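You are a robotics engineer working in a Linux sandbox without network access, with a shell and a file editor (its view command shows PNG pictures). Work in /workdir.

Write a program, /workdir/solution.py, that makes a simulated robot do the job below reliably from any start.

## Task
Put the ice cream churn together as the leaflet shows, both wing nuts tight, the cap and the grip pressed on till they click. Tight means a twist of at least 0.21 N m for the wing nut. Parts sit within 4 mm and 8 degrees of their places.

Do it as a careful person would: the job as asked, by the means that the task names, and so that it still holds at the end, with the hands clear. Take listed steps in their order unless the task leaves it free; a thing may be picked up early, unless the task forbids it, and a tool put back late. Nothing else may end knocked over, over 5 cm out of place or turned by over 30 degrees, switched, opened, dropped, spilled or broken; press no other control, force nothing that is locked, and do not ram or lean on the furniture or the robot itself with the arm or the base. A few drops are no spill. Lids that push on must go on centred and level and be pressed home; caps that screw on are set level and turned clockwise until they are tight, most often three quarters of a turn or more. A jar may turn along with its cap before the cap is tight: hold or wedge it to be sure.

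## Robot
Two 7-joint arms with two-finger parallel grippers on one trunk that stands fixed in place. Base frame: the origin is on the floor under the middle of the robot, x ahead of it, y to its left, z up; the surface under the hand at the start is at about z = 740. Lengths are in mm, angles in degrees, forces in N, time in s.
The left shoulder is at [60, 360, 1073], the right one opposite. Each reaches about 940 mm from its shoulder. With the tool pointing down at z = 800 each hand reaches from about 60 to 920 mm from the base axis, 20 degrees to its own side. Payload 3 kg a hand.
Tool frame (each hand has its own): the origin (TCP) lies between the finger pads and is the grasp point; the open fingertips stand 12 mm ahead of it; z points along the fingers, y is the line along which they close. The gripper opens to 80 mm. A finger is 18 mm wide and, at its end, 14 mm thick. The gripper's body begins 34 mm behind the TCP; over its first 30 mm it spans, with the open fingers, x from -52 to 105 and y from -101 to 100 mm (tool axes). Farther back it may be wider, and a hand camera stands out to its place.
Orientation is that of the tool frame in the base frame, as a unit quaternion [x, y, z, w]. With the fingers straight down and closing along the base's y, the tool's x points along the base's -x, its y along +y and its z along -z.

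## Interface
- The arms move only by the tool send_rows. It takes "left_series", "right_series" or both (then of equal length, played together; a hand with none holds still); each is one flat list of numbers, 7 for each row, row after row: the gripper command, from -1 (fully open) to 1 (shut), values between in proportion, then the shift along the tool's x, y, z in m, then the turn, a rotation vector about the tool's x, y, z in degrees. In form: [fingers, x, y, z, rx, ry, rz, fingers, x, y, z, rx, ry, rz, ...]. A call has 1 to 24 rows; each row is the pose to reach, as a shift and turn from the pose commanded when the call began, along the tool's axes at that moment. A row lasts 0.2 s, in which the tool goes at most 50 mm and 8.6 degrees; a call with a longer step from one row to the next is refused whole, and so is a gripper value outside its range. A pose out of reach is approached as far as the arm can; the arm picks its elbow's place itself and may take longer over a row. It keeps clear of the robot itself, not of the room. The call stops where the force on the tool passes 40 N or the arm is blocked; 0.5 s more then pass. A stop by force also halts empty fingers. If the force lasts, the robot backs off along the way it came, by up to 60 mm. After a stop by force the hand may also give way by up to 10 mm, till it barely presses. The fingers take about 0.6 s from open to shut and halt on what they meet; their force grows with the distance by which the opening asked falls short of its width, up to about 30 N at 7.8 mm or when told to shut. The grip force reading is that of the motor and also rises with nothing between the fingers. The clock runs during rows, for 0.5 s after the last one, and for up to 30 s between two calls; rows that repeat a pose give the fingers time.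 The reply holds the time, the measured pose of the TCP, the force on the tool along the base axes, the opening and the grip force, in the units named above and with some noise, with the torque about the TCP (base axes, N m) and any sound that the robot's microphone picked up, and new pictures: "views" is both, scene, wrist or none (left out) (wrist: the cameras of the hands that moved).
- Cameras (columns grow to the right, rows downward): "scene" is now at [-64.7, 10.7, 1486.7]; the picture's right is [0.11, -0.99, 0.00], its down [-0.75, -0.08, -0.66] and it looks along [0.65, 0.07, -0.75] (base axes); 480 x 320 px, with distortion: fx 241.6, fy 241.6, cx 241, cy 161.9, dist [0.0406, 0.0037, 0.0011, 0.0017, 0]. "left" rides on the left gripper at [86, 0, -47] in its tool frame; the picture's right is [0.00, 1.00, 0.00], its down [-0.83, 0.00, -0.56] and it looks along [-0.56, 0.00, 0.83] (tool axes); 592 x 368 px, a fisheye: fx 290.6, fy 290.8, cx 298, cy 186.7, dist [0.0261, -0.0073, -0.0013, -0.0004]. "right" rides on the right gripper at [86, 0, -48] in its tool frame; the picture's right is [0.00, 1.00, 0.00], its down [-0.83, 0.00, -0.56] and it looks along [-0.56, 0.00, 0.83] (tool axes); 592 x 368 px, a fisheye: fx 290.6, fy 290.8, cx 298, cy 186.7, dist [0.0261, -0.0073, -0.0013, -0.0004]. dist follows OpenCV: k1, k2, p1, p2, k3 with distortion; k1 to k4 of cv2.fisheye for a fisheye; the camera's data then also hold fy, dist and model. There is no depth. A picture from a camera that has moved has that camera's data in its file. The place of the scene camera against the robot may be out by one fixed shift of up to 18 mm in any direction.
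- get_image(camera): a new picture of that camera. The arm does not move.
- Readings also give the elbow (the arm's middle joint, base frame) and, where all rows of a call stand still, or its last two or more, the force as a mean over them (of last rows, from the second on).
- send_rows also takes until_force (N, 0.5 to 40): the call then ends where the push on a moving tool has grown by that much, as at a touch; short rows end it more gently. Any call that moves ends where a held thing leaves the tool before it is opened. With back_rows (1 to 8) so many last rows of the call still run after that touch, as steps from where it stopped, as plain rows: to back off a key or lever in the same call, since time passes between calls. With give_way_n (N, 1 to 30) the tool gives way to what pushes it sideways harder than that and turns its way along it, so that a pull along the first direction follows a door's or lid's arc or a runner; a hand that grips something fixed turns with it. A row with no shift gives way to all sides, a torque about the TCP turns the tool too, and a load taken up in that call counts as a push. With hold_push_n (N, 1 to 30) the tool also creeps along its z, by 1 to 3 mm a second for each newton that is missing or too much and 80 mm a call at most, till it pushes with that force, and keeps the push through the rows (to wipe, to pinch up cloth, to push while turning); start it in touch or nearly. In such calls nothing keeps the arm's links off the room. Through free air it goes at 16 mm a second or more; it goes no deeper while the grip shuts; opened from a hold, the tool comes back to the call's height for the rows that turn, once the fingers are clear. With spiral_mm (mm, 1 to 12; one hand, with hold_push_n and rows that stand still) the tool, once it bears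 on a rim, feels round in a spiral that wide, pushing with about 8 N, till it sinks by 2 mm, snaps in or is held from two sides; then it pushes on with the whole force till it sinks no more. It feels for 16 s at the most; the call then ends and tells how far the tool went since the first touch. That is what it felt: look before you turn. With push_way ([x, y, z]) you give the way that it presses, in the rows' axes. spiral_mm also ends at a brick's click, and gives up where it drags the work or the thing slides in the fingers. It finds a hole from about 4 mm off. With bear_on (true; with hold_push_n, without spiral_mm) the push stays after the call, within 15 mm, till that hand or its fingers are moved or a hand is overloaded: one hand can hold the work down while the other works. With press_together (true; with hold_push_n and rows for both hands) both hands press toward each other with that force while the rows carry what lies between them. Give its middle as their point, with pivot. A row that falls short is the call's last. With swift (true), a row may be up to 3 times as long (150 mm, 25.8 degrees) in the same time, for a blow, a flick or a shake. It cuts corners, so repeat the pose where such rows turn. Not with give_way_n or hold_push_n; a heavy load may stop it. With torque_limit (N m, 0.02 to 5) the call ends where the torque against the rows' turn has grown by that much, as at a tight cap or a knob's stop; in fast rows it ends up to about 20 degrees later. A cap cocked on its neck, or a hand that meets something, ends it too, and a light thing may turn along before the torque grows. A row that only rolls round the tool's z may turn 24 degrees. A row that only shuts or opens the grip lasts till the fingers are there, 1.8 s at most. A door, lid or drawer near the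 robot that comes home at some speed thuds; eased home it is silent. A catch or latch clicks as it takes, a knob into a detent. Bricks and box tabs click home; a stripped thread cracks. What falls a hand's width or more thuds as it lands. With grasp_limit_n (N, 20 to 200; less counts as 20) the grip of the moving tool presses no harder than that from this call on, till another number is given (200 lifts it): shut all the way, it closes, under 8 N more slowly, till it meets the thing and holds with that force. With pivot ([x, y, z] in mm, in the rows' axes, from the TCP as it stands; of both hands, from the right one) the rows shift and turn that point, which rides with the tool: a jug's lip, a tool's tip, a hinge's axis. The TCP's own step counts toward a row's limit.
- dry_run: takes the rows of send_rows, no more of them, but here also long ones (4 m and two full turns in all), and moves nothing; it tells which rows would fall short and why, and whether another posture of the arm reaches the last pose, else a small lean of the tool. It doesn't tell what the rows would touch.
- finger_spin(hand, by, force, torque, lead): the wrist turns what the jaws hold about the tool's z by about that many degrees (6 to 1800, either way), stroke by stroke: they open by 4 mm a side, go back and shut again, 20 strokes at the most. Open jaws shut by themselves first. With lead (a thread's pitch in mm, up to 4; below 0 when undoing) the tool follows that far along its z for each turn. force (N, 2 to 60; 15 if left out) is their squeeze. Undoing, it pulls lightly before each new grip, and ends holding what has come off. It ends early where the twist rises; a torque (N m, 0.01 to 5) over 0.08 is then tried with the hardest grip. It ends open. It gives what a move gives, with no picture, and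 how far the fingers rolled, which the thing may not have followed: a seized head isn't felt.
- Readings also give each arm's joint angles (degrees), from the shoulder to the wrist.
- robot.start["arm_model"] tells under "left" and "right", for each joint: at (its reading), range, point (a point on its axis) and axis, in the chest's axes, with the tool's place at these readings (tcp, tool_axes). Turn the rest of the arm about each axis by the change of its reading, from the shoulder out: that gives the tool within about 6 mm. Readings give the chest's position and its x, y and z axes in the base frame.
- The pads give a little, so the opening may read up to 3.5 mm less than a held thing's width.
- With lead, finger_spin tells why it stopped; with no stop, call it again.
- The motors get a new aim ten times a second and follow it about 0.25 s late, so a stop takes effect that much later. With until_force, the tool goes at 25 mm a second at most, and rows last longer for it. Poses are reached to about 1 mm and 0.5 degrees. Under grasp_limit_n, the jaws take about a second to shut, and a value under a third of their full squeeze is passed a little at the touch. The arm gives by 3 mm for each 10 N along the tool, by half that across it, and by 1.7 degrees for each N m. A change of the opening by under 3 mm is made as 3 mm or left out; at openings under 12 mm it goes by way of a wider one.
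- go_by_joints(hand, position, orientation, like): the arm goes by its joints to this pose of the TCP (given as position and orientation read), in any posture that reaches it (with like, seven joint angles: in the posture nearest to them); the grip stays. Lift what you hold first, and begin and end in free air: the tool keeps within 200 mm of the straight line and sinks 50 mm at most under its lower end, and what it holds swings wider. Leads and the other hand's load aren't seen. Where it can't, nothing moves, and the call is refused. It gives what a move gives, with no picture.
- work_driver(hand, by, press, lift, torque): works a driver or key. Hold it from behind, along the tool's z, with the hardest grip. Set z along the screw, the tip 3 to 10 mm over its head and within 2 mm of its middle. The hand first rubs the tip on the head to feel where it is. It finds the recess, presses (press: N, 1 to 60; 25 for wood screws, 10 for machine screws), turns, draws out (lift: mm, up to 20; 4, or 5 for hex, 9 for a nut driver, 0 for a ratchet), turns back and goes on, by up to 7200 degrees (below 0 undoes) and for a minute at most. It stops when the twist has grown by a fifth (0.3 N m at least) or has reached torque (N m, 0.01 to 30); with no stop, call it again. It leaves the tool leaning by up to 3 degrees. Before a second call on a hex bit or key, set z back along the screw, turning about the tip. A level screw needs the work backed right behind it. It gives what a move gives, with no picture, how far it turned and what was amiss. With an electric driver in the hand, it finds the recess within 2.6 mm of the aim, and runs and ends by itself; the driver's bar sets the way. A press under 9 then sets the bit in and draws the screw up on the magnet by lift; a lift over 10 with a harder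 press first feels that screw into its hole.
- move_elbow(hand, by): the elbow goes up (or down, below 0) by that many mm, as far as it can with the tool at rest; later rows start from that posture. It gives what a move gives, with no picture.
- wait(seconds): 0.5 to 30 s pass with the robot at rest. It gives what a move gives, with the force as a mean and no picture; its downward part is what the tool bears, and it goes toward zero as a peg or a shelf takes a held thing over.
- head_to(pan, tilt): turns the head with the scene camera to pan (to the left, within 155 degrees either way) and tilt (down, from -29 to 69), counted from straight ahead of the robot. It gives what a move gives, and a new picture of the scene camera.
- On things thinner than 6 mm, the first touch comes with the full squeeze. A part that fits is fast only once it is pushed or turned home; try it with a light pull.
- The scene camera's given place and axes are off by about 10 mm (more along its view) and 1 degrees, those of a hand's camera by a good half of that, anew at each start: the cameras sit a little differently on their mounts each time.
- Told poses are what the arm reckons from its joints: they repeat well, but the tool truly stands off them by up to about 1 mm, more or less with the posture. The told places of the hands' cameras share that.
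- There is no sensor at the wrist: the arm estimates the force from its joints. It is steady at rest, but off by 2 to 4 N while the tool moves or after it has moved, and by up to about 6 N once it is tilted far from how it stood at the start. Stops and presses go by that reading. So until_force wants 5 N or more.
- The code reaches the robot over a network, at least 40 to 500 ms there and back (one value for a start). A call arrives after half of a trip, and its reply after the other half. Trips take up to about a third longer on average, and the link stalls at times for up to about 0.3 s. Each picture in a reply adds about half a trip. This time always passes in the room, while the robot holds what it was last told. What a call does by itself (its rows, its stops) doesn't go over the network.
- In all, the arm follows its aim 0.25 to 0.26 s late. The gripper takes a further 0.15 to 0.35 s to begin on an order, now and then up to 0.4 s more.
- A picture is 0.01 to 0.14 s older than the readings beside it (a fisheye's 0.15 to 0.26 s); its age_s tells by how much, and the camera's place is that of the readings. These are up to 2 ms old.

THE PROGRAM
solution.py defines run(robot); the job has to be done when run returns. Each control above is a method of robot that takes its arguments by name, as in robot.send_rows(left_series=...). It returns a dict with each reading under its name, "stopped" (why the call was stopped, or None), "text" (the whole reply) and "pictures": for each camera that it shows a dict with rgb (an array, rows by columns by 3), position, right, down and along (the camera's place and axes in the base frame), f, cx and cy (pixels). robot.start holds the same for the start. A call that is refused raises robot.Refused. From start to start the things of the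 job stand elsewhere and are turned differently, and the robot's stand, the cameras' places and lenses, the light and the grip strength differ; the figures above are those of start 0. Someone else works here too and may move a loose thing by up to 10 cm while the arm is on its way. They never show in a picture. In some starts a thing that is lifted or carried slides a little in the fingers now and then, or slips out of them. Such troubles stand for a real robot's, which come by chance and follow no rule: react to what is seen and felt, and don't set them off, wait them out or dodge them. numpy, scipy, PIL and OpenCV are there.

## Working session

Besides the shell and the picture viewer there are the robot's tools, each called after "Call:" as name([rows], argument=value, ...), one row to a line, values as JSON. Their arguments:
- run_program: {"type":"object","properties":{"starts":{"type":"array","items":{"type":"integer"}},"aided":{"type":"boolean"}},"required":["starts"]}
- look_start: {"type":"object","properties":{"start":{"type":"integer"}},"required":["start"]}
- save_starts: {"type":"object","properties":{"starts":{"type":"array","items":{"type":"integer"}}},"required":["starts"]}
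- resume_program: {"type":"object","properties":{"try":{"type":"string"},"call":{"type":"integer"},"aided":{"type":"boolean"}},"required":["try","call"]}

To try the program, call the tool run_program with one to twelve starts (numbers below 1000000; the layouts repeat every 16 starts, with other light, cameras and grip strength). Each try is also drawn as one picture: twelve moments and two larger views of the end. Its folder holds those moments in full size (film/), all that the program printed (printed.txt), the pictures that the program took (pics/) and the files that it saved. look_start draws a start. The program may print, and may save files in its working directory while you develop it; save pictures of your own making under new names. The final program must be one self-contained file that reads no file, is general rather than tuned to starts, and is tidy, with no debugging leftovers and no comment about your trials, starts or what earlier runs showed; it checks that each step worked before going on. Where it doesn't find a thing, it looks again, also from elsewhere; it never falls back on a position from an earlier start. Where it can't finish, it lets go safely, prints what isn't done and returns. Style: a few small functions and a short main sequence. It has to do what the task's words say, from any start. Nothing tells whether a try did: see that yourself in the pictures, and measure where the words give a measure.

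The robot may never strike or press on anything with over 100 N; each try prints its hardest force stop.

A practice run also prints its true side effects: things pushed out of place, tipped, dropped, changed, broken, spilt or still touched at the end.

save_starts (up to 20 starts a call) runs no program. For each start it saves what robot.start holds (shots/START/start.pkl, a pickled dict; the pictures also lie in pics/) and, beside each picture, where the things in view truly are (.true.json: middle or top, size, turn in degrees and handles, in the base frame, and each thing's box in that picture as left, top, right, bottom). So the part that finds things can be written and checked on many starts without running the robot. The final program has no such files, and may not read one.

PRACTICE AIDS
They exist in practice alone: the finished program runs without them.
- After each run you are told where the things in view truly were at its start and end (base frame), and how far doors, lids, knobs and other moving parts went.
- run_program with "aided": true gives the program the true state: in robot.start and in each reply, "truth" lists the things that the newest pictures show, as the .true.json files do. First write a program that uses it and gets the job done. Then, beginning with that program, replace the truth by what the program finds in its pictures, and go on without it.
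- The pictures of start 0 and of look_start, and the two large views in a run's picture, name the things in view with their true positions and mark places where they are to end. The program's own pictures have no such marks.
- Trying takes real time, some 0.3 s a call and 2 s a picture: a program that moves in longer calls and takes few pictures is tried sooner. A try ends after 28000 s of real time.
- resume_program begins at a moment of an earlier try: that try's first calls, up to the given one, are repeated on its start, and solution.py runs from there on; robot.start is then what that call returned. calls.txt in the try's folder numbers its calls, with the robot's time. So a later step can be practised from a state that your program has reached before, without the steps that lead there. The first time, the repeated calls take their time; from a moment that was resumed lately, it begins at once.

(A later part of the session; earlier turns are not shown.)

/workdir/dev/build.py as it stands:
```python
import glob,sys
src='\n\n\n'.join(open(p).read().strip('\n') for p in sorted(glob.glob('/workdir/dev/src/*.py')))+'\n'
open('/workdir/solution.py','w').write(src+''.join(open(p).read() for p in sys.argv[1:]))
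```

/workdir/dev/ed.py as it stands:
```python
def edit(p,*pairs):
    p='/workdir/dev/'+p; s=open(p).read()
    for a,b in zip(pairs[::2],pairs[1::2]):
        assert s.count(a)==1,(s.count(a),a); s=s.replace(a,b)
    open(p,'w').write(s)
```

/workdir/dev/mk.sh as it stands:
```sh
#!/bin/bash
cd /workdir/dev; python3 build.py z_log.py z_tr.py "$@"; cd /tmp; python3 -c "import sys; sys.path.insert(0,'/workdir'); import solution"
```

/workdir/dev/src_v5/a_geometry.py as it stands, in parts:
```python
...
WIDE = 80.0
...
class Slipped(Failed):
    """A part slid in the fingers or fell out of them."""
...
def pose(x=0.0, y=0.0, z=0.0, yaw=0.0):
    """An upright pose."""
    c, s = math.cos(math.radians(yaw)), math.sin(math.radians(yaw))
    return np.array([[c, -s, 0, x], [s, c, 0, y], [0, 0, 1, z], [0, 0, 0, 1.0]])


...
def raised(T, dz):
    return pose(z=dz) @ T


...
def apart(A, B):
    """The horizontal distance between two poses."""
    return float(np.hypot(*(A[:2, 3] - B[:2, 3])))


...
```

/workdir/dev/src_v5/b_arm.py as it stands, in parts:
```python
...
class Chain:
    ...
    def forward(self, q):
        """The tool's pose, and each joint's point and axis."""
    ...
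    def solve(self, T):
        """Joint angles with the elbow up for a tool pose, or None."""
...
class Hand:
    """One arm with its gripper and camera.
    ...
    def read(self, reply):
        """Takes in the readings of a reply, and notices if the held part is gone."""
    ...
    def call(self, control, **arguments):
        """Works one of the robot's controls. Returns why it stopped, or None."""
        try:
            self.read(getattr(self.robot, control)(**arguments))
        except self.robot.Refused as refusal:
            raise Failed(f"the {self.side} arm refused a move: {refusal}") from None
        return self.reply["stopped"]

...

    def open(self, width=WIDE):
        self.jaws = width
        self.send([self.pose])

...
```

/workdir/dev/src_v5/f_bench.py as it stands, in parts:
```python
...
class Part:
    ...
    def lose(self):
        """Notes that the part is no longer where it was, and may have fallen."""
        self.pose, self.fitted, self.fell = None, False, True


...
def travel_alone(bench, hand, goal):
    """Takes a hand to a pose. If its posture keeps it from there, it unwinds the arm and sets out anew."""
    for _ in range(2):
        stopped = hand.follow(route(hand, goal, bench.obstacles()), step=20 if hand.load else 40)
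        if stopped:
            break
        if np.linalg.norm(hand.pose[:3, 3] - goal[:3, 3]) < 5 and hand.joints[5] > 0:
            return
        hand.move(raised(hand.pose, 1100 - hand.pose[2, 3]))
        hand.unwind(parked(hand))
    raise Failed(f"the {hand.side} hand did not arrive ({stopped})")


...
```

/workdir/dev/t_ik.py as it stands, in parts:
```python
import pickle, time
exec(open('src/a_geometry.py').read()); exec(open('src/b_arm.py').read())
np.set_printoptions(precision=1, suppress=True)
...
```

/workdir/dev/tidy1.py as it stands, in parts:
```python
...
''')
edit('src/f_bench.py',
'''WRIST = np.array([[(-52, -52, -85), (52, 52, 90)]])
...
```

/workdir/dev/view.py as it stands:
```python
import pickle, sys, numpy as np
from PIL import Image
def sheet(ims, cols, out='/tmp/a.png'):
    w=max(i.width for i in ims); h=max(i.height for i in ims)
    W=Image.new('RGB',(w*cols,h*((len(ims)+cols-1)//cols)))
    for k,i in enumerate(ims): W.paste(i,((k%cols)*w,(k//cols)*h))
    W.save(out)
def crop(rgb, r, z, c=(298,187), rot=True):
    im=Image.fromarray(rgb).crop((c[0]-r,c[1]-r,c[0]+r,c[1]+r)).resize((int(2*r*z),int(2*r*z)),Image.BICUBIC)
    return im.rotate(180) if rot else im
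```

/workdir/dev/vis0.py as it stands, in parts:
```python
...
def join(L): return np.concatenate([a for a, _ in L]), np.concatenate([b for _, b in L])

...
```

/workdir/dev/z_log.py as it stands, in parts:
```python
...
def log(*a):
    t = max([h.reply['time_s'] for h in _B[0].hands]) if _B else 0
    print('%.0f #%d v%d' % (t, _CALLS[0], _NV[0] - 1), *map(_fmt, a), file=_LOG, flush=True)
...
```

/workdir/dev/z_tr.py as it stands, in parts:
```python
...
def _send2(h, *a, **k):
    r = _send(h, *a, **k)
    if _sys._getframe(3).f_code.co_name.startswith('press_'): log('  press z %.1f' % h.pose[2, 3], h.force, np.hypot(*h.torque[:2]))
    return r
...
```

```bash
cd /workdir/runs; cat $(ls -d 054*)/printed.txt | cut -c1-420
```

```text
start 1185.2 [ 58.8  47.4 -40.8  94.8  25.   50.7  84.2] [248.0, -153.1, 1241.1] [684.9 -99.4 855.2] (-73.10217922449057, 9.917205183550864) | plan [ 26.7  38.3  -2.5  95.6 -11.1  48.1 105.3] [ 294.4 -246.4 1269.8] [32.  42.3 42. ]
10 1186.3 [ 55.1  45.2 -36.   95.2  19.9  49.4  87.1] [254.9, -164.8, 1247.9] [684.9 -99.5 855.1] (-73.10217922449057, 9.917205183550864) | plan [ 26.7  38.3  -2.5  95.6 -11.1  48.1 105.3] [ 294.4 -246.4 1269.8] [28.1 36.7 36.7]
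['time_s: 1186.3']
20 1187.6 [ 39.9  39.8 -17.7  95.9   2.   47.4  97.6] [278.1, -210.9, 1266.1] [684.5 -99.5 854.8] (-73.10217922449057, 9.917205183550864) | plan [ 26.7  38.3  -2.5  95.7 -11.1  48.  105.3] [ 294.3 -246.4 1269.9] [12.7 16.2 16.2]
['time_s: 1187.6']
100 1188.5 [ 39.9  39.8 -17.8  95.9   2.1  47.4  97.5] [278.1, -210.9, 1266.1] [684.5 -99.6 854.7] (-73.10796376874883, 9.825478018319405) | plan [ 26.6  38.3  -2.5  95.7 -11.   48.1 105.2] [ 294.4 -246.5 1269.8] [12.1 15.7 15.9]
['time_s: 1188.5', 'right hand out of reach, approached as far as the arm can: row 1']
100 1189.5 [ 39.9  39.8 -17.8  95.9   2.1  47.4  97.5] [278.1, -210.9, 1266.1] [684.5 -99.6 854.7] (-73.10796376874883, 9.825478018319405) | plan [ 26.6  38.3  -2.5  95.7 -11.   48.1 105.2] [ 294.4 -246.5 1269.8] [12.1 15.7 15.9]
['time_s: 1189.5', 'right hand out of reach, approached as far as the arm can: row 1']
down 1190.5 [ 38.1  45.9 -16.7  95.    3.3  42.   96.8] [296.0, -204.9, 1236.0] [ 687.7 -108.9  796.3] (-73.039975064466, 9.81750945404496) | plan [ 26.2  44.4  -3.1  94.9 -11.2  42.6 105.3] [ 313.  -240.7 1241.4] [12.2 16.9 16.4]
```

```bash
cd /workdir/dev; python3 - <<'EOF'
from ed import edit
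edit('src/b_arm.py','''    def open(self, width=WIDE):
''','''    def lift_elbow(self):
        """Brings the elbow, which sinks aside as the tool turns, back up to where the plans have it."""
        q = self.chain.solve(self.pose)
        lack = 0 if q is None else self.chain.forward(q)[1][3, 2] - self.reply[self.side + "_elbow"][2]
        if lack > 7:
            self.call("move_elbow", hand=self.side, by=float(lack - 2))

    def open(self, width=WIDE):
''')
edit('src/f_bench.py','''and hand.joints[5] > 0:
            return
''','''and hand.joints[5] > 0:
            hand.lift_elbow()
            return
''')
EOF
python3 - <<'EOF'
import glob,re,collections
rows=[]
for f in sorted(glob.glob('/workdir/runs/0[345]*/log.txt')):
    L=open(f).read().split('\n'); last=None
    for i,l in enumerate(L):
        if ' take ' in l and '-> True' in l: last=int(l.split()[0])
        m=re.search(r'held thing left the tool.* z ([\d.]+)',l)
        if m and last is not None:
            p=re.search(r'the (.*) slipped',' '.join(L[i:i+3])); rows.append((p.group(1).split(' slipped')[0] if p else '?',int(l.split()[0])-last,round(float(m.group(1))-740)))
d=collections.defaultdict(list)
for p,t,z in rows: d[p].append(f'{t}s/{z}')
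for p in d: print(p,len(d[p]),' '.join(d[p]))
print(collections.Counter(re.search(r'the (.*) slid in',l).group(1) for f in glob.glob('/workdir/runs/0[345]*/log.txt') for l in open(f) if 'place FAILED' in l and 'slid in' in l))
EOF
```

```text
held thing left the tool  F [0.7 0.2 1.6] z 956.70 163 #54 v21 sight FAILED the can 1 2s/217
held thing left the tool  F [-0.2  2.7  0.6] z 930.30 184 #70 v27 sight FAILED the dasher 1 3s/190
held thing left the tool  F [ 0.7 -1.  -3.5] z 769.90 555 #221 v77 place FAILED the wing nut 1 0s/30
held thing left the tool  F [-0.7 -2.7 -2.7] z 792.60 612 #243 v85 set_down FAILED the wing nut 1 9s/53
held thing left the tool  F [ 1.  -0.1 -0.7] z 803.50 1189 #606 v162 set_down FAILED the grip 1 2s/64
held thing left the tool  F [-1.4 -0.5 -0.1] z 984.40 113 #42 v17 sight FAILED the can 1 2s/244
held thing left the tool  F [ 0.7 -0.8 -0.8] z 796.40 441 #190 v70 set_down FAILED the wing nut 1 8s/56
held thing left the tool  F [-0.9  0.1  0.5] z 776.20 539 #234 v85 sight FAILED the wing nut 1 2s/36
? 8 75s/176 194s/172 186s/173 167s/172 168s/172 168s/173 170s/172 166s/172
held thing left the tool  F [ 0.8 -0.3  0.7] z 863.90 317 #147 v50 sight FAILED the yoke 1 2s/124
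held thing left the tool  F [0.3 1.  0.6] z 793.90 1311 #669 v183 set_down FAILED the grip 1 2s/54
held thing left the tool  F [ 2.  -0.2 -0.4] z 868.10 271 #106 v39 sight FAILED the lid 1 2s/128
held thing left the tool  F [-0.8 -0.8  0.9] z 782.50 1202 #516 v126 sight FAILED the bush 1 3s/42
held thing left the tool  F [-0.1 -1.1 -1. ] z 821.60 322 #143 v49 sight FAILED the yoke 1 2s/82
held thing left the tool  F [-0.5 -1.5 -1.2] z 841.20 1195 #608 v162 set_down FAILED the grip 1 2s/101
held thing left the tool  F [-1.   1.3  0.5] z 837.40 249 #106 v40 sight FAILED the lid 1 2s/97
held thing left the tool  F [0.6 0.6 1. ] z 796.50 1068 #537 v146 sight FAILED the crank 1 2s/56
held thing left the tool  F [-1.1  1.  -1.3] z 806.60 251 #106 v39 sight FAILED the lid 1 0s/67
held thing left the tool  F [-1.1  0.2 -0.2] z 827.70 506 #210 v75 set_down FAILED the wing nut 1 0s/88
held thing left the tool  F [1.2 0.  0.1] z 950.60 173 #78 v30 sight FAILED the dasher 1 0s/211
held thing left the tool  F [ 0.2  0.6 -0.5] z 788.00 455 #205 v73 set_down FAILED the wing nut 1 0s/48
held thing left the tool  F [ 0.3 -0.8  1.2] z 797.60 311 #142 v50 sight FAILED the yoke 1 0s/58
held thing left the tool  F [-1.4  1.2 -1.5] z 788.40 491 #214 v76 set_down FAILED the wing nut 1 0s/48
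held thing left the tool  F [-1.8  1.6 -1.2] z 791.30 593 #255 v91 set_down FAILED the wing nut 1 0s/51
held thing left the tool  F [0.2 0.9 0.7] z 795.20 961 #438 v133 set_down FAILED the wing nut 1 6s/55
held thing left the tool  F [0.3 1.8 0.2] z 792.50 1577 #752 v216 set_down FAILED the grip 1 0s/52
held thing left the tool  F [ 0.1  2.7 -0.6] z 790.40 1639 #777 v227 set_down FAILED the grip 1 0s/50
held thing left the tool heard: thud F [-2.9  2.3 -2.3] z 940.40 1747 #822 v243 sight FAILED the grip 1 0s/200
held thing left the tool heard: thud F [ 1.1  0.5 -1.3] z 901.00 1841 #856 v256 set_down FAILED the grip 1 0s/161
held thing left the tool  F [-0.3 -1.3  0.8] z 950.50 113 #43 v17 sight FAILED the can 1 0s/210
held thing left the tool  F [ 0.1  1.6 -0.8] z 900.80 117 #43 v17 sight FAILED the can 1 0s/161
held thing left the tool  F [2.  0.7 0.9] z 811.90 551 #227 v79 set_down FAILED the wing nut 1 0s/72
held thing left the tool  F [ 0.6  1.7 -0.6] z 845.60 617 #252 v88 set_down FAILED the wing nut 1 0s/106
held thing left the tool  F [-0.7 -0.4  0.3] z 788.80 685 #276 v97 set_down FAILED the wing nut 1 0s/49
held thing left the tool  F [1.8 0.9 0.5] z 768.40 746 #298 v106 take FAILED the wing nut 1 63s/28
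held thing left the tool  F [-3.4 -1.6 -1.5] z 798.20 856 #340 v121 set_down FAILED the wing nut 1 0s/58
held thing left the tool  F [0.3 0.1 0.3] z 816.60 962 #384 v136 sight FAILED the wing nut 1 0s/77
held thing left the tool  F [-2.7 -1.7 -0.1] z 790.60 1052 #423 v151 set_down FAILED the wing nut 1 0s/51
held thing left the tool heard: thud F [-1.3 -1.   1.4] z 815.50 1495 #720 v188 set_down FAILED the wing nut 1 0s/76
held thing left the tool  F [1.3 0.3 0.8] z 785.60 248 #107 v39 take FAILED the lid 1 90s/46
held thing left the tool  F [ 1.8 -1.3  0.6] z 823.90 1523 #743 v200 sight FAILED the grip 1 0s/84
held thing left the tool  F [0.1 0.2 0.7] z 804.80 339 #150 v52 sight FAILED the yoke 1 0s/65
held thing left the tool  F [ 0.3  0.8 -0.1] z 792.00 716 #352 v100 set_down FAILED the wing nut 1 6s/52
held thing left the tool  F [-1.9  0.9 -0.1] z 773.00 323 #142 v49 take FAILED the yoke 1 66s/33
held thing left the tool  F [-1.8 -3.2 -0.2] z 790.80 932 #393 v100 set_down FAILED the wing nut 1 0s/51
held thing left the tool heard: thud F [ 1.4 -1.5  0.3] z 893.80 242 #108 v39 sight FAILED the lid 1 0s/154
held thing left the tool  F [ 2.1  0.6 -0.1] z 789.80 484 #219 v75 set_down FAILED the wing nut 1 7s/50
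held thing left the tool  F [ 0.5 -1.6 -0.9] z 791.30 353 #139 v49 sight FAILED the yoke 1 0s/51
Counter({'dasher': 6, 'grip': 5, 'wing nut': 2, 'yoke': 1})
```

```bash
cd /workdir/dev; cat > e24.py <<'EOF'
_DROP = {}; _RNG = [None]; _send3 = Hand.send
_P = {'can': 0.5, 'dasher': 0.6, 'lid': 0.6, 'yoke': 0.3, 'wing nut': 0.0, 'bush': 1, 'crank': 1, 'cap': 1, 'grip': 0.2}
def _send4(h, poses, **k):
    part = h.load
    if part and part not in _DROP and _sys._getframe(2).f_code.co_name == 'travel_alone':
        if _RNG[0] is None: _RNG[0] = np.random.default_rng(int(abs(_B[0].tub.pose[0, 3]) * 1000))
        _DROP[part] = _RNG[0].random() < _P[part.name]
        if _DROP[part]:
            n = int(_RNG[0].integers(1, min(len(poses), 20) + 1))
            _send3(h, poses[:n], **k)
            log('TESTDROP', part, part.pose, 'from tub %.0f' % apart(part.pose, _B[0].tub.pose))
            h.load = None; h.jaws = min(h.held_width + 10, 80); _send3(h, [h.pose]); _send3(h, [raised(h.pose, 30)]); part.lose()
            raise Slipped(f'the {part.name} slipped (test)')
    return _send3(h, poses, **k)
Hand.send = _send4
_lift = Hand.lift_elbow
def _lift2(h):
    n, j = _CALLS[0], h.joints[2]; _lift(h)
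    if _CALLS[0] > n: log('elbow', j, h.joints[2], h.load)
Hand.lift_elbow = _lift2
EOF
python3 - <<'EOF'
from ed import edit
edit('z_tr.py',"if _sys._getframe(3).f_code.co_name.startswith('press_')","if any(_sys._getframe(i).f_code.co_name.startswith('press_') for i in (3, 4)) and not any(_sys._getframe(i).f_code.co_name in ('touch', 'true_crank') for i in (3, 4))")
EOF
./mk.sh e24.py
```

```text
(no output)
```

Call:
run_program(starts=[92,93,94,95,96,97,98,100])

```text
start 92: the program crashed; ended at 3341 s after 1137 calls; force stops 0; side effects: none; picture: runs/055_start92/film.png
truly, at the start (base frame, mm): churn tub middle [671.0, 53.0, 822.0], turned -92.0 degrees; cream can middle [718.0, 271.0, 792.0], turned -116.0 degrees; churn dasher middle [714.0, 408.0, 824.0], turned 169.0 degrees; can lid middle [472.0, 338.0, 752.0], turned 79.0 degrees; churn yoke middle [817.0, -258.0, 746.0], turned -147.0 degrees; bearing bush middle [573.0, 245.0, 750.0], turned 95.0 degrees; churn crank middle [451.0, -120.0, 759.0], turned -13.0 degrees; wing nut middle [421.0, -49.0, 746.0], turned 9.0 degrees; wing nut middle [711.0, -107.0, 746.0], turned -39.0 degrees; shaft cap middle [594.0, -322.0, 748.0], turned -60.0 degrees; crank grip middle [545.0, -129.0, 752.0], turned 8.0 degrees; leaflet middle [917.0, 75.0, 873.0], turned -90.0 degrees
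truly, at the end (base frame, mm): 
Stopped: watchdog. Not done: bush, crank, cap, grip
Traceback (most recent call last):
  File "solution.py", line 2032, in run
    withdraw(bench)
    ~~~~~~~~^^^^^^^
  File "solution.py", line 2018, in withdraw
    let_go(hand, 0)
    ~~~~~~^^^^^^^^^
  File "solution.py", line 1458, in let_go
    hand.open(opening(hand.width))
    ~~~~~~~~~^^^^^^^^^^^^^^^^^^^^^
  File "solution.py", line 284, in open
    self.send([self.pose])
    ~~~~~~~~~^^^^^^^^^^^^^
  File "solution.py", line 2163, in _send4
    return _send3(h, poses, **k)
  File "solution.py", line 2117, in _send2
    r = _send(h, *a, **k)
  File "solution.py", line 251, in send
    return self.call("send_rows", **{self.side + "_series": rows}, **options)
           ~~~~~~~~~^^^^^^^^^^^^^^^^^^^^^^^^^^^^^^^^^^^^^^^^^^^^^^^^^^^^^^^^^
  File "solution.py", line 236, in call
    self.read(getattr(self.robot, control)(**arguments))
              ~~~~~~~~~~~~~~~~~~~~~~~~~~~~^^^^^^^^^^^^^
  File "solution.py", line 2055, in g
    if _CALLS[0] > 2200 or _time.time() - _T0 > 5000: raise RuntimeError('watchdog')
                                                      ^^^^^^^^^^^^^^^^^^^^^^^^^^^^^^
RuntimeError: watchdog

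start 93: the program crashed; ended at 3484 s after 1118 calls; force stops 0; side effects: none; picture: runs/055_start93/film.png
truly, at the start (base frame, mm): churn tub middle [456.0, -152.0, 822.0], turned -99.0 degrees; cream can middle [630.0, -49.0, 792.0], turned -176.0 degrees; churn dasher middle [700.0, 299.0, 824.0], turned -126.0 degrees; can lid middle [456.0, 299.0, 752.0], turned 108.0 degrees; churn yoke middle [482.0, -420.0, 746.0], turned 176.0 degrees; bearing bush middle [431.0, 108.0, 750.0], turned 36.0 degrees; churn crank middle [737.0, -330.0, 759.0], turned 100.0 degrees; wing nut middle [753.0, 19.0, 746.0], turned -146.0 degrees; wing nut middle [556.0, -347.0, 746.0], turned -97.0 degrees; shaft cap middle [617.0, -247.0, 748.0], turned -72.0 degrees; crank grip middle [703.0, -461.0, 752.0], turned 161.0 degrees
truly, at the end (base frame, mm): churn tub middle [453.0, -158.0, 822.0], turned -95.0 degrees; cream can middle [453.0, -159.0, 806.0], turned 151.0 degrees; churn dasher middle [452.0, -160.0, 842.0], turned 176.0 degrees; can lid middle [453.0, -159.0, 865.0], turned 76.0 degrees; churn yoke middle [452.0, -159.0, 886.0], turned -95.0 degrees; bearing bush middle [599.0, 164.0, 750.0], turned -120.0 degrees; churn crank middle [737.0, -330.0, 759.0], turned 100.0 degrees; wing nut middle [445.0, -253.0, 902.0], turned 119.0 degrees; wing nut middle [461.0, -63.0, 902.0], turned -175.0 degrees; shaft cap middle [617.0, -247.0, 748.0], turned -72.0 degrees; crank grip middle [703.0, -461.0, 752.0], turned 161.0 degrees; leaflet middle [900.0, 4.0, 873.0], turned -93.0 degrees
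Stopped: watchdog. Not done: bush, crank, cap, grip
Traceback (most recent call last):
  File "solution.py", line 2032, in run
    withdraw(bench)
    ~~~~~~~~^^^^^^^
  File "solution.py", line 2018, in withdraw
    let_go(hand, 0)
    ~~~~~~^^^^^^^^^
  File "solution.py", line 1458, in let_go
    hand.open(opening(hand.width))
    ~~~~~~~~~^^^^^^^^^^^^^^^^^^^^^
  File "solution.py", line 284, in open
    self.send([self.pose])
    ~~~~~~~~~^^^^^^^^^^^^^
  File "solution.py", line 2163, in _send4
    return _send3(h, poses, **k)
  File "solution.py", line 2117, in _send2
    r = _send(h, *a, **k)
  File "solution.py", line 251, in send
    return self.call("send_rows", **{self.side + "_series": rows}, **options)
           ~~~~~~~~~^^^^^^^^^^^^^^^^^^^^^^^^^^^^^^^^^^^^^^^^^^^^^^^^^^^^^^^^^
  File "solution.py", line 236, in call
    self.read(getattr(self.robot, control)(**arguments))
              ~~~~~~~~~~~~~~~~~~~~~~~~~~~~^^^^^^^^^^^^^
  File "solution.py", line 2055, in g
    if _CALLS[0] > 2200 or _time.time() - _T0 > 5000: raise RuntimeError('watchdog')
                                                      ^^^^^^^^^^^^^^^^^^^^^^^^^^^^^^
RuntimeError: watchdog

start 94: the program crashed; ended at 3581 s after 1257 calls; force stops 0; side effects: none; picture: runs/055_start94/film.png
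truly, at the start (base frame, mm): churn tub middle [441.0, 109.0, 822.0], turned -167.0 degrees; cream can middle [645.0, 164.0, 792.0], turned -133.0 degrees; churn dasher middle [677.0, 379.0, 824.0], turned 95.0 degrees; can lid middle [553.0, 323.0, 752.0], turned 11.0 degrees; churn yoke middle [620.0, -377.0, 746.0], turned -4.0 degrees; bearing bush middle [655.0, 273.0, 750.0], turned -118.0 degrees; churn crank middle [621.0, -230.0, 759.0], turned -40.0 degrees; wing nut middle [597.0, -80.0, 746.0], turned -166.0 degrees; wing nut middle [764.0, 144.0, 746.0], turned -139.0 degrees; shaft cap middle [690.0, -134.0, 748.0], turned 171.0 degrees; crank grip middle [520.0, -208.0, 752.0], turned 158.0 degrees
truly, at the end (base frame, mm): 
Stopped: watchdog. Not done: lid, yoke, wing nut, wing nut, bush, crank, cap, grip
Traceback (most recent call last):
  File "solution.py", line 2032, in run
    withdraw(bench)
    ~~~~~~~~^^^^^^^
  File "solution.py", line 2018, in withdraw
    let_go(hand, 0)
    ~~~~~~^^^^^^^^^
  File "solution.py", line 1458, in let_go
    hand.open(opening(hand.width))
    ~~~~~~~~~^^^^^^^^^^^^^^^^^^^^^
  File "solution.py", line 284, in open
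    self.send([self.pose])
    ~~~~~~~~~^^^^^^^^^^^^^
  File "solution.py", line 2163, in _send4
    return _send3(h, poses, **k)
  File "solution.py", line 2117, in _send2
    r = _send(h, *a, **k)
  File "solution.py", line 251, in send
    return self.call("send_rows", **{self.side + "_series": rows}, **options)
           ~~~~~~~~~^^^^^^^^^^^^^^^^^^^^^^^^^^^^^^^^^^^^^^^^^^^^^^^^^^^^^^^^^
  File "solution.py", line 236, in call
    self.read(getattr(self.robot, control)(**arguments))
              ~~~~~~~~~~~~~~~~~~~~~~~~~~~~^^^^^^^^^^^^^
  File "solution.py", line 2055, in g
    if _CALLS[0] > 2200 or _time.time() - _T0 > 5000: raise RuntimeError('watchdog')
                                                      ^^^^^^^^^^^^^^^^^^^^^^^^^^^^^^
RuntimeError: watchdog

start 95: the program ran to its end; ended at 948 s after 417 calls; force stops 0; side effects: none; picture: runs/055_start95/film.png
truly, at the start (base frame, mm): churn tub middle [621.0, 193.0, 822.0], turned -5.0 degrees; cream can middle [842.0, 359.0, 792.0], turned 92.0 degrees; churn dasher middle [877.0, 497.0, 824.0], turned 132.0 degrees; can lid middle [547.0, 382.0, 752.0], turned -169.0 degrees; churn yoke middle [436.0, 5.0, 746.0], turned -83.0 degrees; bearing bush middle [727.0, 321.0, 750.0], turned 165.0 degrees; churn crank middle [717.0, -146.0, 759.0], turned 130.0 degrees; wing nut middle [678.0, -254.0, 746.0], turned 133.0 degrees; wing nut middle [681.0, 25.0, 746.0], turned 40.0 degrees; shaft cap middle [586.0, 11.0, 748.0], turned 149.0 degrees; crank grip middle [682.0, -48.0, 752.0], turned 172.0 degrees
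truly, at the end (base frame, mm): churn tub middle [621.0, 193.0, 822.0], turned -5.0 degrees; cream can middle [620.0, 193.0, 806.0], turned 32.0 degrees; churn dasher middle [620.0, 194.0, 842.0], turned -5.0 degrees; can lid middle [620.0, 194.0, 865.0], turned 155.0 degrees; churn yoke middle [580.0, 133.0, 871.0], turned -25.0 degrees; bearing bush middle [727.0, 321.0, 750.0], turned 165.0 degrees; churn crank middle [717.0, -146.0, 759.0], turned 130.0 degrees; wing nut middle [678.0, -254.0, 746.0], turned 133.0 degrees; wing nut middle [681.0, 25.0, 746.0], turned 40.0 degrees; shaft cap middle [586.0, 11.0, 748.0], turned 149.0 degrees; crank grip middle [682.0, -48.0, 752.0], turned 172.0 degrees
Stopped: the yoke was not found. Not done: yoke, wing nut, wing nut, bush, crank, cap, grip

start 96: the program ran to its end; ended at 1709 s after 808 calls; force stops 0; side effects: none; picture: runs/055_start96/film.png
truly, at the start (base frame, mm): churn tub middle [581.0, 138.0, 822.0], turned -175.0 degrees; cream can middle [766.0, 237.0, 792.0], turned 77.0 degrees; churn dasher middle [804.0, 447.0, 824.0], turned 100.0 degrees; can lid middle [521.0, 292.0, 752.0], turned -179.0 degrees; churn yoke middle [448.0, -64.0, 746.0], turned 175.0 degrees; bearing bush middle [465.0, 409.0, 750.0], turned -143.0 degrees; churn crank middle [624.0, -41.0, 759.0], turned 174.0 degrees; wing nut middle [777.0, 139.0, 746.0], turned -74.0 degrees; wing nut middle [475.0, -147.0, 746.0], turned 52.0 degrees; shaft cap middle [664.0, -198.0, 748.0], turned 162.0 degrees; crank grip middle [757.0, -4.0, 752.0], turned -120.0 degrees; leaflet middle [928.0, 63.0, 873.0], turned -90.0 degrees; rock salt packet middle [950.0, -320.0, 825.0], turned -99.0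 degrees
truly, at the end (base frame, mm): churn tub middle [574.0, 137.0, 822.0], turned -172.0 degrees; cream can middle [575.0, 138.0, 806.0], turned 56.0 degrees; can lid middle [575.0, 137.0, 865.0], turned -82.0 degrees; churn yoke middle [574.0, 137.0, 886.0], turned -172.0 degrees; bearing bush middle [575.0, 137.0, 890.0], turned 177.0 degrees; churn crank middle [548.0, 134.0, 919.0], turned -173.0 degrees; wing nut middle [480.0, 124.0, 902.0], turned -169.0 degrees; wing nut middle [669.0, 150.0, 902.0], turned -170.0 degrees; shaft cap middle [575.0, 138.0, 927.0], turned -142.0 degrees; crank grip middle [518.0, 130.0, 927.0], turned -33.0 degrees

start 97: the program ran to its end; ended at 422 s after 195 calls; force stops 0; side effects: none; picture: runs/055_start97/film.png
truly, at the start (base frame, mm): churn tub middle [626.0, 102.0, 822.0], turned -90.0 degrees; cream can middle [689.0, 321.0, 792.0], turned -168.0 degrees; churn dasher middle [775.0, 468.0, 824.0], turned -63.0 degrees; can lid middle [525.0, 304.0, 752.0], turned 95.0 degrees; churn yoke middle [502.0, -129.0, 746.0], turned -45.0 degrees; bearing bush middle [475.0, 156.0, 750.0], turned -13.0 degrees; churn crank middle [614.0, -287.0, 759.0], turned -11.0 degrees; wing nut middle [766.0, -139.0, 746.0], turned 83.0 degrees; wing nut middle [715.0, -74.0, 746.0], turned 106.0 degrees; shaft cap middle [727.0, -225.0, 748.0], turned -30.0 degrees; crank grip middle [870.0, -275.0, 752.0], turned 155.0 degrees
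truly, at the end (base frame, mm): churn tub middle [626.0, 102.0, 822.0], turned -90.0 degrees; cream can middle [626.0, 102.0, 806.0], turned -167.0 degrees; churn dasher middle [744.0, 204.0, 766.0], turned 10.0 degrees; can lid middle [525.0, 304.0, 752.0], turned 95.0 degrees; churn yoke middle [502.0, -129.0, 746.0], turned -45.0 degrees; bearing bush middle [475.0, 156.0, 750.0], turned -13.0 degrees; churn crank middle [614.0, -287.0, 759.0], turned -11.0 degrees; wing nut middle [766.0, -139.0, 746.0], turned 83.0 degrees; wing nut middle [715.0, -74.0, 746.0], turned 106.0 degrees; shaft cap middle [727.0, -225.0, 748.0], turned -30.0 degrees; crank grip middle [870.0, -275.0, 752.0], turned 155.0 degrees
Stopped: the dasher could not be taken. Not done: dasher, lid, yoke, wing nut, wing nut, bush, crank, cap, grip

start 98: the program ran to its end; ended at 1598 s after 767 calls; force stops 0; side effects: none; picture: runs/055_start98/film.png
truly, at the start (base frame, mm): churn tub middle [521.0, 21.0, 822.0], turned -177.0 degrees; cream can middle [735.0, 110.0, 792.0], turned 38.0 degrees; churn dasher middle [760.0, 244.0, 824.0], turned -149.0 degrees; can lid middle [558.0, 226.0, 752.0], turned 131.0 degrees; churn yoke middle [650.0, -247.0, 746.0], turned -85.0 degrees; bearing bush middle [730.0, 350.0, 750.0], turned 133.0 degrees; churn crank middle [772.0, -140.0, 759.0], turned -21.0 degrees; wing nut middle [470.0, -187.0, 746.0], turned -46.0 degrees; wing nut middle [732.0, -209.0, 746.0], turned -126.0 degrees; shaft cap middle [763.0, -29.0, 748.0], turned -14.0 degrees; crank grip middle [579.0, -239.0, 752.0], turned 157.0 degrees
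truly, at the end (base frame, mm): churn tub middle [520.0, 25.0, 822.0], turned 159.0 degrees; cream can middle [521.0, 24.0, 806.0], turned -12.0 degrees; can lid middle [522.0, 25.0, 865.0], turned 109.0 degrees; churn yoke middle [520.0, 25.0, 886.0], turned -21.0 degrees; bearing bush middle [521.0, 25.0, 890.0], turned 70.0 degrees; churn crank middle [496.0, 36.0, 919.0], turned 157.0 degrees; wing nut middle [609.0, -9.0, 902.0], turned -157.0 degrees; wing nut middle [431.0, 58.0, 902.0], turned -131.0 degrees; shaft cap middle [522.0, 25.0, 927.0], turned 67.0 degrees; crank grip middle [468.0, 48.0, 927.0], turned 128.0 degrees

start 100: the program ran to its end; ended at 1808 s after 867 calls; force stops 0; side effects: none; picture: runs/055_start100/film.png
truly, at the start (base frame, mm): churn tub middle [560.0, 18.0, 822.0], turned -115.0 degrees; cream can middle [923.0, 301.0, 792.0], turned 103.0 degrees; churn dasher middle [805.0, 345.0, 824.0], turned 84.0 degrees; can lid middle [587.0, 355.0, 752.0], turned -158.0 degrees; churn yoke middle [554.0, -264.0, 746.0], turned 88.0 degrees; bearing bush middle [708.0, 205.0, 750.0], turned 32.0 degrees; churn crank middle [746.0, 110.0, 759.0], turned 113.0 degrees; wing nut middle [771.0, -367.0, 746.0], turned -66.0 degrees; wing nut middle [609.0, -365.0, 746.0], turned -89.0 degrees; shaft cap middle [672.0, -223.0, 748.0], turned -47.0 degrees; crank grip middle [849.0, -73.0, 752.0], turned -108.0 degrees
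truly, at the end (base frame, mm): churn tub middle [599.0, 28.0, 822.0], turned -82.0 degrees; cream can middle [601.0, 28.0, 806.0], turned -135.0 degrees; churn dasher middle [601.0, 28.0, 842.0], turned 97.0 degrees; can lid middle [601.0, 28.0, 865.0], turned -156.0 degrees; churn yoke middle [598.0, 28.0, 886.0], turned 98.0 degrees; bearing bush middle [638.0, 75.0, 867.0], turned -33.0 degrees; churn crank middle [746.0, 110.0, 759.0], turned 113.0 degrees; wing nut middle [612.0, -66.0, 902.0], turned -70.0 degrees; wing nut middle [586.0, 123.0, 902.0], turned -10.0 degrees; shaft cap middle [672.0, -223.0, 748.0], turned -47.0 degrees; crank grip middle [849.0, -73.0, 752.0], turned -108.0 degrees
Stopped: the bush was not found. Not done: bush, crank, cap, grip
```

```bash
cd /workdir/runs; for s in 92 93 94; do echo == $s; grep -A400 "TESTDROP \(bush\|lid\)" 055_start$s/log.txt | grep "TESTDROP\|plan\|FAILED\|CHECKP\|look_for" | cut -c1-190 | awk -v s=$s 's==94 || f || /TESTDROP bush/{f=1; print}' | head -12; done; grep -h TESTDROP 055_*/log.txt | cut -c1-110; grep -c elbow 055_*/log.txt; grep -h PRESS 055*/log.txt | head
```

```text
== 92
1366 #609 v161 TESTDROP bush <673.4 427.2 776.5 y75.3 l22.4> from tub 378
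1368 #611 v161 set_down FAILED the bush slipped (test)
1368 #611 v161 place FAILED the bush slipped (test)
1402 #625 v168 look_for -> None <620.7 449.8 760.7 y0.5 l180.0>
1402 #625 v168 plan bush <620.7 449.8 760.7 y0.5 l180.0> (Tr(left yp[ -0. -10.] w32 goal<671.1 451.8 760.0 y-0.0 l180.0>) c225 False)
1466 #641 v173 plan bush <671.1 451.8 760.0 y-0.0 l180.0> (Tr(left yp[ -0. -10.] w32 goal<671.1 451.8 760.0 y-0.0 l180.0>) c213 False)
1523 #656 v178 plan bush <671.1 451.8 760.0 y-0.0 l180.0> (Tr(left yp[ -0. -10.] w32 goal<671.1 451.8 760.0 y-0.0 l180.0>) c213 False)
1580 #671 v183 plan bush <671.1 451.8 760.0 y-0.0 l180.0> (Tr(left yp[ -0. -10.] w32 goal<671.1 451.8 760.0 y-0.0 l180.0>) c213 False)
1636 #686 v188 plan bush <671.1 451.8 760.0 y-0.0 l180.0> (Tr(left yp[ -0. -10.] w32 goal<671.1 451.8 760.0 y-0.0 l180.0>) c213 False)
1693 #701 v193 plan bush <671.1 451.8 760.0 y-0.0 l180.0> (Tr(left yp[ -0. -10.] w32 goal<671.1 451.8 760.0 y-0.0 l180.0>) c213 False)
1750 #716 v198 plan bush <671.1 451.8 760.0 y-0.0 l180.0> (Tr(left yp[ -0. -10.] w32 goal<671.1 451.8 760.0 y-0.0 l180.0>) c213 False)
1807 #731 v203 plan bush <671.1 451.8 760.0 y-0.0 l180.0> (Tr(left yp[ -0. -10.] w32 goal<671.1 451.8 760.0 y-0.0 l180.0>) c213 False)
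== 93
1283 #541 v134 TESTDROP bush <453.1 38.3 842.1 y-0.1 l0.4> from tub 197
1286 #543 v134 sight FAILED the bush slipped (test)
1286 #543 v134 place FAILED the bush slipped (test)
1327 #558 v141 look_for -> None <483.6 96.4 739.0 y0.8 l0.0>
1327 #558 v141 plan bush <483.6 96.4 739.0 y0.8 l0.0> (Tr(right yp[ 43. -10.] w32 goal<452.9 -159.6 879.6 y-32.1 l0.0>) c45 True)
1339 #560 v142 plan bush <484.3 96.7 760.0 y89.6 l180.0> (Tr(right yp[ 60. -10.] w32 goal<503.5 139.3 760.0 y45.0 l180.0>) c227 False)
1403 #576 v147 plan bush <503.5 139.3 760.0 y45.0 l180.0> (Tr(right yp[60.  0.] w32 goal<599.3 163.4 760.0 y30.0 l180.0>) c198 False)
1463 #591 v152 plan bush <599.3 163.4 760.0 y30.0 l180.0> (Tr(right yp[60.  0.] w32 goal<599.3 163.4 760.0 y30.0 l180.0>) c181 False)
1523 #606 v157 plan bush <599.3 163.4 760.0 y30.0 l180.0> (Tr(right yp[60.  0.] w32 goal<599.3 163.4 760.0 y30.0 l180.0>) c181 False)
1582 #621 v162 plan bush <599.3 163.4 760.0 y30.0 l180.0> (Tr(right yp[60.  0.] w32 goal<599.3 163.4 760.0 y30.0 l180.0>) c181 False)
1641 #636 v167 plan bush <599.3 163.4 760.0 y30.0 l180.0> (Tr(right yp[60.  0.] w32 goal<599.3 163.4 760.0 y30.0 l180.0>) c181 False)
1702 #651 v172 plan bush <599.3 163.4 760.0 y30.0 l180.0> (Tr(right yp[60.  0.] w32 goal<599.3 163.4 760.0 y30.0 l180.0>) c181 False)
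== 94
290 #130 v49 TESTDROP lid <503.9 198.8 915.2 y-25.3 l0.1> from tub 110
292 #132 v49 sight FAILED the lid slipped (test)
292 #132 v49 place FAILED the lid slipped (test)
322 #146 v56 look_for -> None <567.8 281.2 763.7 y4.1 l180.0>
322 #146 v56 plan lid <567.8 281.2 763.7 y4.1 l180.0> (Tr(left yp[  0. -20.] w72 goal<670.5 478.7 764.0 y-45.0 l180.0>) c320 False)
375 #161 v60 plan lid <670.5 478.7 764.0 y-45.0 l180.0> (Tr(left yp[ -0. -20.] w72 goal<670.5 478.7 764.0 y-45.0 l180.0>) c302 False)
414 #175 v64 plan lid <670.5 478.7 764.0 y-45.0 l180.0> (Tr(left yp[ -0. -20.] w72 goal<670.5 478.7 764.0 y-45.0 l180.0>) c302 False)
454 #189 v68 plan lid <670.5 478.7 764.0 y-45.0 l180.0> (Tr(left yp[ -0. -20.] w72 goal<670.5 478.7 764.0 y-45.0 l180.0>) c302 False)
493 #203 v72 plan lid <670.5 478.7 764.0 y-45.0 l180.0> (Tr(left yp[ -0. -20.] w72 goal<670.5 478.7 764.0 y-45.0 l180.0>) c302 False)
532 #217 v76 plan lid <670.5 478.7 764.0 y-45.0 l180.0> (Tr(left yp[ -0. -20.] w72 goal<670.5 478.7 764.0 y-45.0 l180.0>) c302 False)
570 #231 v80 plan lid <670.5 478.7 764.0 y-45.0 l180.0> (Tr(left yp[ -0. -20.] w72 goal<670.5 478.7 764.0 y-45.0 l180.0>) c302 False)
607 #245 v84 plan lid <670.5 478.7 764.0 y-45.0 l180.0> (Tr(left yp[ -0. -20.] w72 goal<670.5 478.7 764.0 y-45.0 l180.0>) c302 False)
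175 #73 v27 TESTDROP dasher <759.8 243.3 774.9 y79.2 l0.3> from tub 301
307 #137 v50 TESTDROP lid <593.2 329.6 775.0 y-0.9 l0.4> from tub 313
1140 #586 v166 TESTDROP bush <642.8 81.4 935.2 y-56.2 l0.1> from tub 70
269 #108 v39 TESTDROP lid <584.4 212.4 875.5 y-0.8 l0.5> from tub 181
1366 #609 v161 TESTDROP bush <673.4 427.2 776.5 y75.3 l22.4> from tub 378
194 #74 v28 TESTDROP dasher <684.9 211.9 774.2 y44.5 l0.2> from tub 431
1283 #541 v134 TESTDROP bush <453.1 38.3 842.1 y-0.1 l0.4> from tub 197
290 #130 v49 TESTDROP lid <503.9 198.8 915.2 y-25.3 l0.1> from tub 110
298 #140 v49 TESTDROP yoke <581.2 133.9 935.9 y154.8 l0.3> from tub 73
113 #43 v17 TESTDROP can <768.1 237.6 757.0 y-0.9 l0.5> from tub 210
1028 #505 v129 TESTDROP bush <513.3 342.5 804.9 y-16.2 l0.3> from tub 214
1373 #656 v183 TESTDROP cap <663.9 -155.2 755.5 y2.5 l0.2> from tub 307
160 #69 v27 TESTDROP dasher <759.2 243.7 773.5 y31.7 l0.2> from tub 326
315 #135 v50 TESTDROP lid <521.7 21.1 959.1 y3.7 l0.1> from tub 1
1022 #511 v133 TESTDROP bush <685.2 232.2 774.7 y-24.9 l0.2> from tub 263
1190 #583 v157 TESTDROP crank <654.8 -44.4 903.8 y56.4 l0.2> from tub 155
1330 #640 v178 TESTDROP cap <654.9 7.9 924.7 y44.8 l0.2> from tub 137
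055_start100/log.txt:10
055_start92/log.txt:5
055_start93/log.txt:13
055_start94/log.txt:4
055_start95/log.txt:3
055_start96/log.txt:16
055_start97/log.txt:4
055_start98/log.txt:18
```

```bash
cd /workdir/dev; cat t_plan.py; sed -n '/^def load_run/,/^[a-z]/p' dv.py; cd ../runs; grep -A30 "TESTDROP dasher" 055_start97/log.txt | cut -c1-200 | head -20;  for s in 96 98; do grep -A12 "TESTDROP \(cap\|crank\|bush\|can\)" 055_start$s/log.txt | grep "look_for\|plan" | cut -c1-160; done
```

```text
from dv import *
import dv
moved=[]; cur=[]
def _drag(b,tr): moved.append(('churn',tr.hand.side,round(yaw_pitch(b.tub.pose@tr.tool)[1]),tr.hold.point.tolist(),(tr.goal-b.tub.pose)[:2,3].round().tolist(),round(tr.cost))); b.move_churn(tr.goal)
def _take(b,p,tr): cur[:]=[p]; return True
def _set(b,h,g): moved.append((cur[0].name,g[:2,3].round().tolist())); cur[0].pose=settled(g)
dv.drag_churn,dv.take,dv.set_down=_drag,_take,_set
def plan_all(b):
    line=''
    for st in leaflet(b):
        part=st.part; goals=[level(st.host.pose@pose(st.x,0,st.z+10*(part is b.lid),y)) for y in st.yaws]
        txt=''; worst=0
        for k in range(3):
            t=time.time(); moved[:]=[]
            if not make_room(b,part): break
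            line+=f' ROOM({part.name} {moved} t{time.time()-t:.0f})'; worst=999
        goals=[level(st.host.pose@pose(st.x,0,st.z+10*(part is b.lid),y)) for y in st.yaws]
        for k in range(5):
            tr,final=Planner(b,part).next_move(goals,st.looks[0])
            if tr is None: txt+='FAIL'; worst=1e9; break
            c=tr.cost-min(lean(tr.goal),30)**2/5; worst=max(worst,c+(150 if k>1 else 0))
            txt+='[%s%d%s%s:%d]'%(tr.hand.side[0],round(yaw_pitch(part.pose@tr.tool)[1]),'R'*int(tr.hold.cost>=ROUGH),'' if final else '>%d'%lean(tr.goal),c)
            part.pose=settled(tr.goal)
            if final: break
        if worst>230: line+=f' {part.name.split()[-1]}'+txt
        part.pose=st.host.pose@pose(st.x,0,st.z); part.fitted=True
    return line
if __name__=='__main__':
  for s in map(int,sys.argv[1:]):
    b=surveyed(s); t0=time.time()
    print(s,'tub',b.tub.pose[:2,3].round(),plan_all(b),'t%.0f'%(time.time()-t0),flush=True)
def load_run(run, numbers=None):
    """the views that a dev run saved, with the last calibration"""
    fs = sorted(glob.glob(f'/workdir/runs/{run}/v*.pkl')); H = hands(); V = {}
    last = pickle.load(open(fs[-1], 'rb'))['state']; b = Bench(FakeRobot(0))
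    for h, m, t in zip(H.values(), last['mount'], last['tint']): h.mount, h.table_tint = m, t
    for f in fs:
        k = int(f[-7:-4])
        if numbers is not None and k not in numbers: continue
        d = pickle.load(open(f, 'rb')); d['pic']['rgb'] = cv2.imdecode(d['pic']['rgb'], 1); v = mkview(d, H)
        v.d = d; v.poses = [p for p, _ in d['state']['parts']]
        if d['load'] is not None: v.load = [(b.parts[d['load']].shape, v.poses[d['load']])]
        V[k] = v
    return V, H, b
def surveyed(layout):
147 #60 v24 look_for -> None <763.7 222.8 740.0 y0.8 l0.0>
147 #60 v24 plan can <763.7 222.8 740.0 y0.8 l0.0> (Tr(left yp[-55.  -0.] w3 goal<581.2 138.0 754.0 y-24.7 l0.0>) c20 True)
1062 #521 v136 look_for -> None <513.3 337.6 740.6 y-2.2 l0.0>
1062 #521 v136 plan bush <513.3 337.6 740.6 y-2.2 l0.0> (Tr(left yp[-41. -10.] w32 goal<573.7 137.6 879.3 y-26.2 l0.0>) c77 True)
1415 #674 v190 look_for -> None <656.8 -150.8 749.0 y47.4 l90.0>
1415 #674 v190 plan cap <656.8 -150.8 749.0 y47.4 l90.0> (Tr(right yp[120.  25.] w20 goal<745.8 -269.7 743.4 y-150.0 l20.0>) c211 False)
1426 #676 v191 plan cap <663.8 -155.8 739.3 y47.4 l0.0> (Tr(right yp[83. -0.] w20 goal<573.5 136.8 916.9 y97.9 l0.0>) c29 True)
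1059 #529 v140 look_for -> None <685.6 232.5 739.8 y0.1 l0.0>
1059 #529 v140 plan bush <685.6 232.5 739.8 y0.1 l0.0> (Tr(left yp[-46. -10.] w32 goal<520.6 27.8 879.6 y-16.3 l0.0>) c42 True)
1232 #600 v164 look_for -> None <659.5 -47.3 737.5 y58.6 l0.0>
1232 #600 v164 plan crank <659.5 -47.3 737.5 y58.6 l0.0> (Tr(right yp[131. -20.] w26 goal<519.4 27.8 899.4 y160.6 l0.0>) c174 True)
1373 #659 v185 look_for -> None <655.9 8.4 739.2 y-0.1 l0.0>
1373 #659 v185 plan cap <655.9 8.4 739.2 y-0.1 l0.0> (Tr(left yp[-125.   20.] w20 goal<520.2 26.2 917.3 y40.0 l0.0>) c129 True)
```

```bash
cd /workdir/dev; sed -n '/^def surveyed/,/^class/p' dv.py | head -20; cd ../runs; sed -n '/CHECKPOINT can/,$p' 055_start97/log.txt | cut -c1-200 | head -40; ls -d 055_start97/*; 
```

```text
def surveyed(layout):
    f = [f for f in sorted(glob.glob('/workdir/runs/*/cp_survey.pkl')) if int(f.split('start')[1].split('/')[0].split('_')[0]) % 16 == layout][-1]
    c = pickle.load(open(f, 'rb')); b = Bench(FakeRobot(0))
    for p, (T, fit_) in zip(b.parts, c['parts']): p.pose = T
    b.top, b.walls = c['top'], c['walls']
    return b

class _X:
187 #86 v35 CHECKPOINT can4 real 215
187 #86 v35 plan dasher <774.1 467.5 742.0 y27.4 l0.0> (Tr(left yp[-0. -0.] w8 goal<625.1 102.3 758.2 y-0.2 l0.0>) c10 True)
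195 #89 v36 find_again dasher -> True <773.8 467.2 741.6 y27.1 l0.0>
202 #93 v38 approach dasher -> True <774.5 467.6 739.6 y27.3 l0.0>
204 #94 v38 shut 7.70
206 #96 v39 measure_load left -> 0.75 [0.18, -0.26, 155.33, 0.04, 0.38, -0.18]
206 #96 v39 take dasher -> True w 7.70
206 #97 v39    > send_rows in row 12 (left hand): the held thing left the tool  F [0.6 0.7 0.6] z 950.50
211 #97 v39 sight FAILED the dasher slipped out of the fingers
211 #97 v39 place FAILED the dasher slipped out of the fingers
220 #102 v42 inspect left dasher -> False <625.7 109.8 757.6 y-89.0 l2.1> tub <625.5 102.0 740.1 y-90.2 l0.0> <625.7 109.8 757.6 y-89.0 l2.1>
220 #102 v42 seated left -> False
232 #108 v44 elbow -16.60 -14.30 None
241 #112 v46 find -> None
241 #112 v46 look_for -> None <728.5 285.7 765.8 y10.2 l90.0>
241 #112 v46 plan dasher <728.5 285.7 765.8 y10.2 l90.0> (None False)
241 #112 v46 place FAILED the dasher could not be taken
255 #118 v49 inspect left dasher -> False <622.4 110.3 762.1 y-87.0 l2.1> tub <625.5 101.9 740.4 y-90.2 l0.0> <622.4 110.3 762.1 y-87.0 l2.1>
255 #118 v49 seated left -> False
275 #127 v53 find -> None
275 #127 v53 look_for -> None <728.6 285.9 766.0 y10.2 l90.0>
275 #127 v53 plan dasher <728.6 285.9 766.0 y10.2 l90.0> (None False)
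275 #127 v53 place FAILED the dasher could not be taken
289 #133 v56 inspect left dasher -> False <625.5 109.8 759.7 y-89.6 l2.0> tub <625.4 101.8 740.1 y-90.2 l0.0> <625.5 109.8 759.7 y-89.6 l2.0>
289 #133 v56 seated left -> False
302 #139 v58 elbow -17.40 -15.00 None
310 #143 v60 find -> None
310 #143 v60 look_for -> None <728.7 285.5 765.9 y10.3 l90.0>
310 #143 v60 plan dasher <728.7 285.5 765.9 y10.3 l90.0> (None False)
310 #143 v60 place FAILED the dasher could not be taken
324 #149 v63 inspect left dasher -> False <619.1 110.7 759.9 y-91.5 l3.9> tub <625.5 102.0 740.1 y-90.2 l0.0> <619.1 110.7 759.9 y-91.5 l3.9>
324 #149 v63 seated left -> False
337 #155 v65 elbow -16.50 -14.30 None
345 #159 v67 find -> None
345 #159 v67 look_for -> None <728.4 285.5 765.8 y10.3 l90.0>
345 #159 v67 plan dasher <728.4 285.5 765.8 y10.3 l90.0> (None False)
345 #159 v67 place FAILED the dasher could not be taken
359 #165 v70 inspect left dasher -> False <625.3 109.6 761.1 y-91.0 l1.9> tub <625.5 101.9 740.1 y-90.2 l0.0> <625.3 109.6 761.1 y-91.0 l1.9>
359 #165 v70 seated left -> False
380 #174 v74 find -> None
055_start97/calls.txt
055_start97/cp_can4.pkl
055_start97/cp_survey.pkl
055_start97/film
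055_start97/film.png
055_start97/log.txt
055_start97/pics
055_start97/printed.txt
055_start97/solution.py
055_start97/v000.pkl
055_start97/v001.pkl
055_start97/v002.pkl
055_start97/v003.pkl
055_start97/v004.pkl
055_start97/v005.pkl
055_start97/v006.pkl
055_start97/v007.pkl
055_start97/v008.pkl
055_start97/v009.pkl
055_start97/v010.pkl
055_start97/v011.pkl
055_start97/v012.pkl
055_start97/v013.pkl
055_start97/v014.pkl
055_start97/v015.pkl
055_start97/v016.pkl
055_start97/v017.pkl
055_start97/v018.pkl
055_start97/v019.pkl
055_start97/v020.pkl
055_start97/v021.pkl
055_start97/v022.pkl
055_start97/v023.pkl
055_start97/v024.pkl
055_start97/v025.pkl
055_start97/v026.pkl
055_start97/v027.pkl
055_start97/v028.pkl
055_start97/v029.pkl
055_start97/v030.pkl
055_start97/v031.pkl
055_start97/v032.pkl
055_start97/v033.pkl
055_start97/v034.pkl
055_start97/v035.pkl
055_start97/v036.pkl
055_start97/v037.pkl
055_start97/v038.pkl
055_start97/v039.pkl
055_start97/v040.pkl
055_start97/v041.pkl
055_start97/v042.pkl
055_start97/v043.pkl
055_start97/v044.pkl
055_start97/v045.pkl
055_start97/v046.pkl
055_start97/v047.pkl
055_start97/v048.pkl
055_start97/v049.pkl
055_start97/v050.pkl
055_start97/v051.pkl
055_start97/v052.pkl
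055_start97/v053.pkl
055_start97/v054.pkl
055_start97/v055.pkl
055_start97/v056.pkl
055_start97/v057.pkl
055_start97/v058.pkl
055_start97/v059.pkl
055_start97/v060.pkl
055_start97/v061.pkl
055_start97/v062.pkl
055_start97/v063.pkl
055_start97/v064.pkl
055_start97/v065.pkl
055_start97/v066.pkl
055_start97/v067.pkl
055_start97/v068.pkl
055_start97/v069.pkl
055_start97/v070.pkl
055_start97/v071.pkl
055_start97/v072.pkl
055_start97/v073.pkl
055_start97/v074.pkl
055_start97/v075.pkl
055_start97/v076.pkl
055_start97/v077.pkl
055_start97/v078.pkl
055_start97/v079.pkl
055_start97/v080.pkl
055_start97/v081.pkl
```

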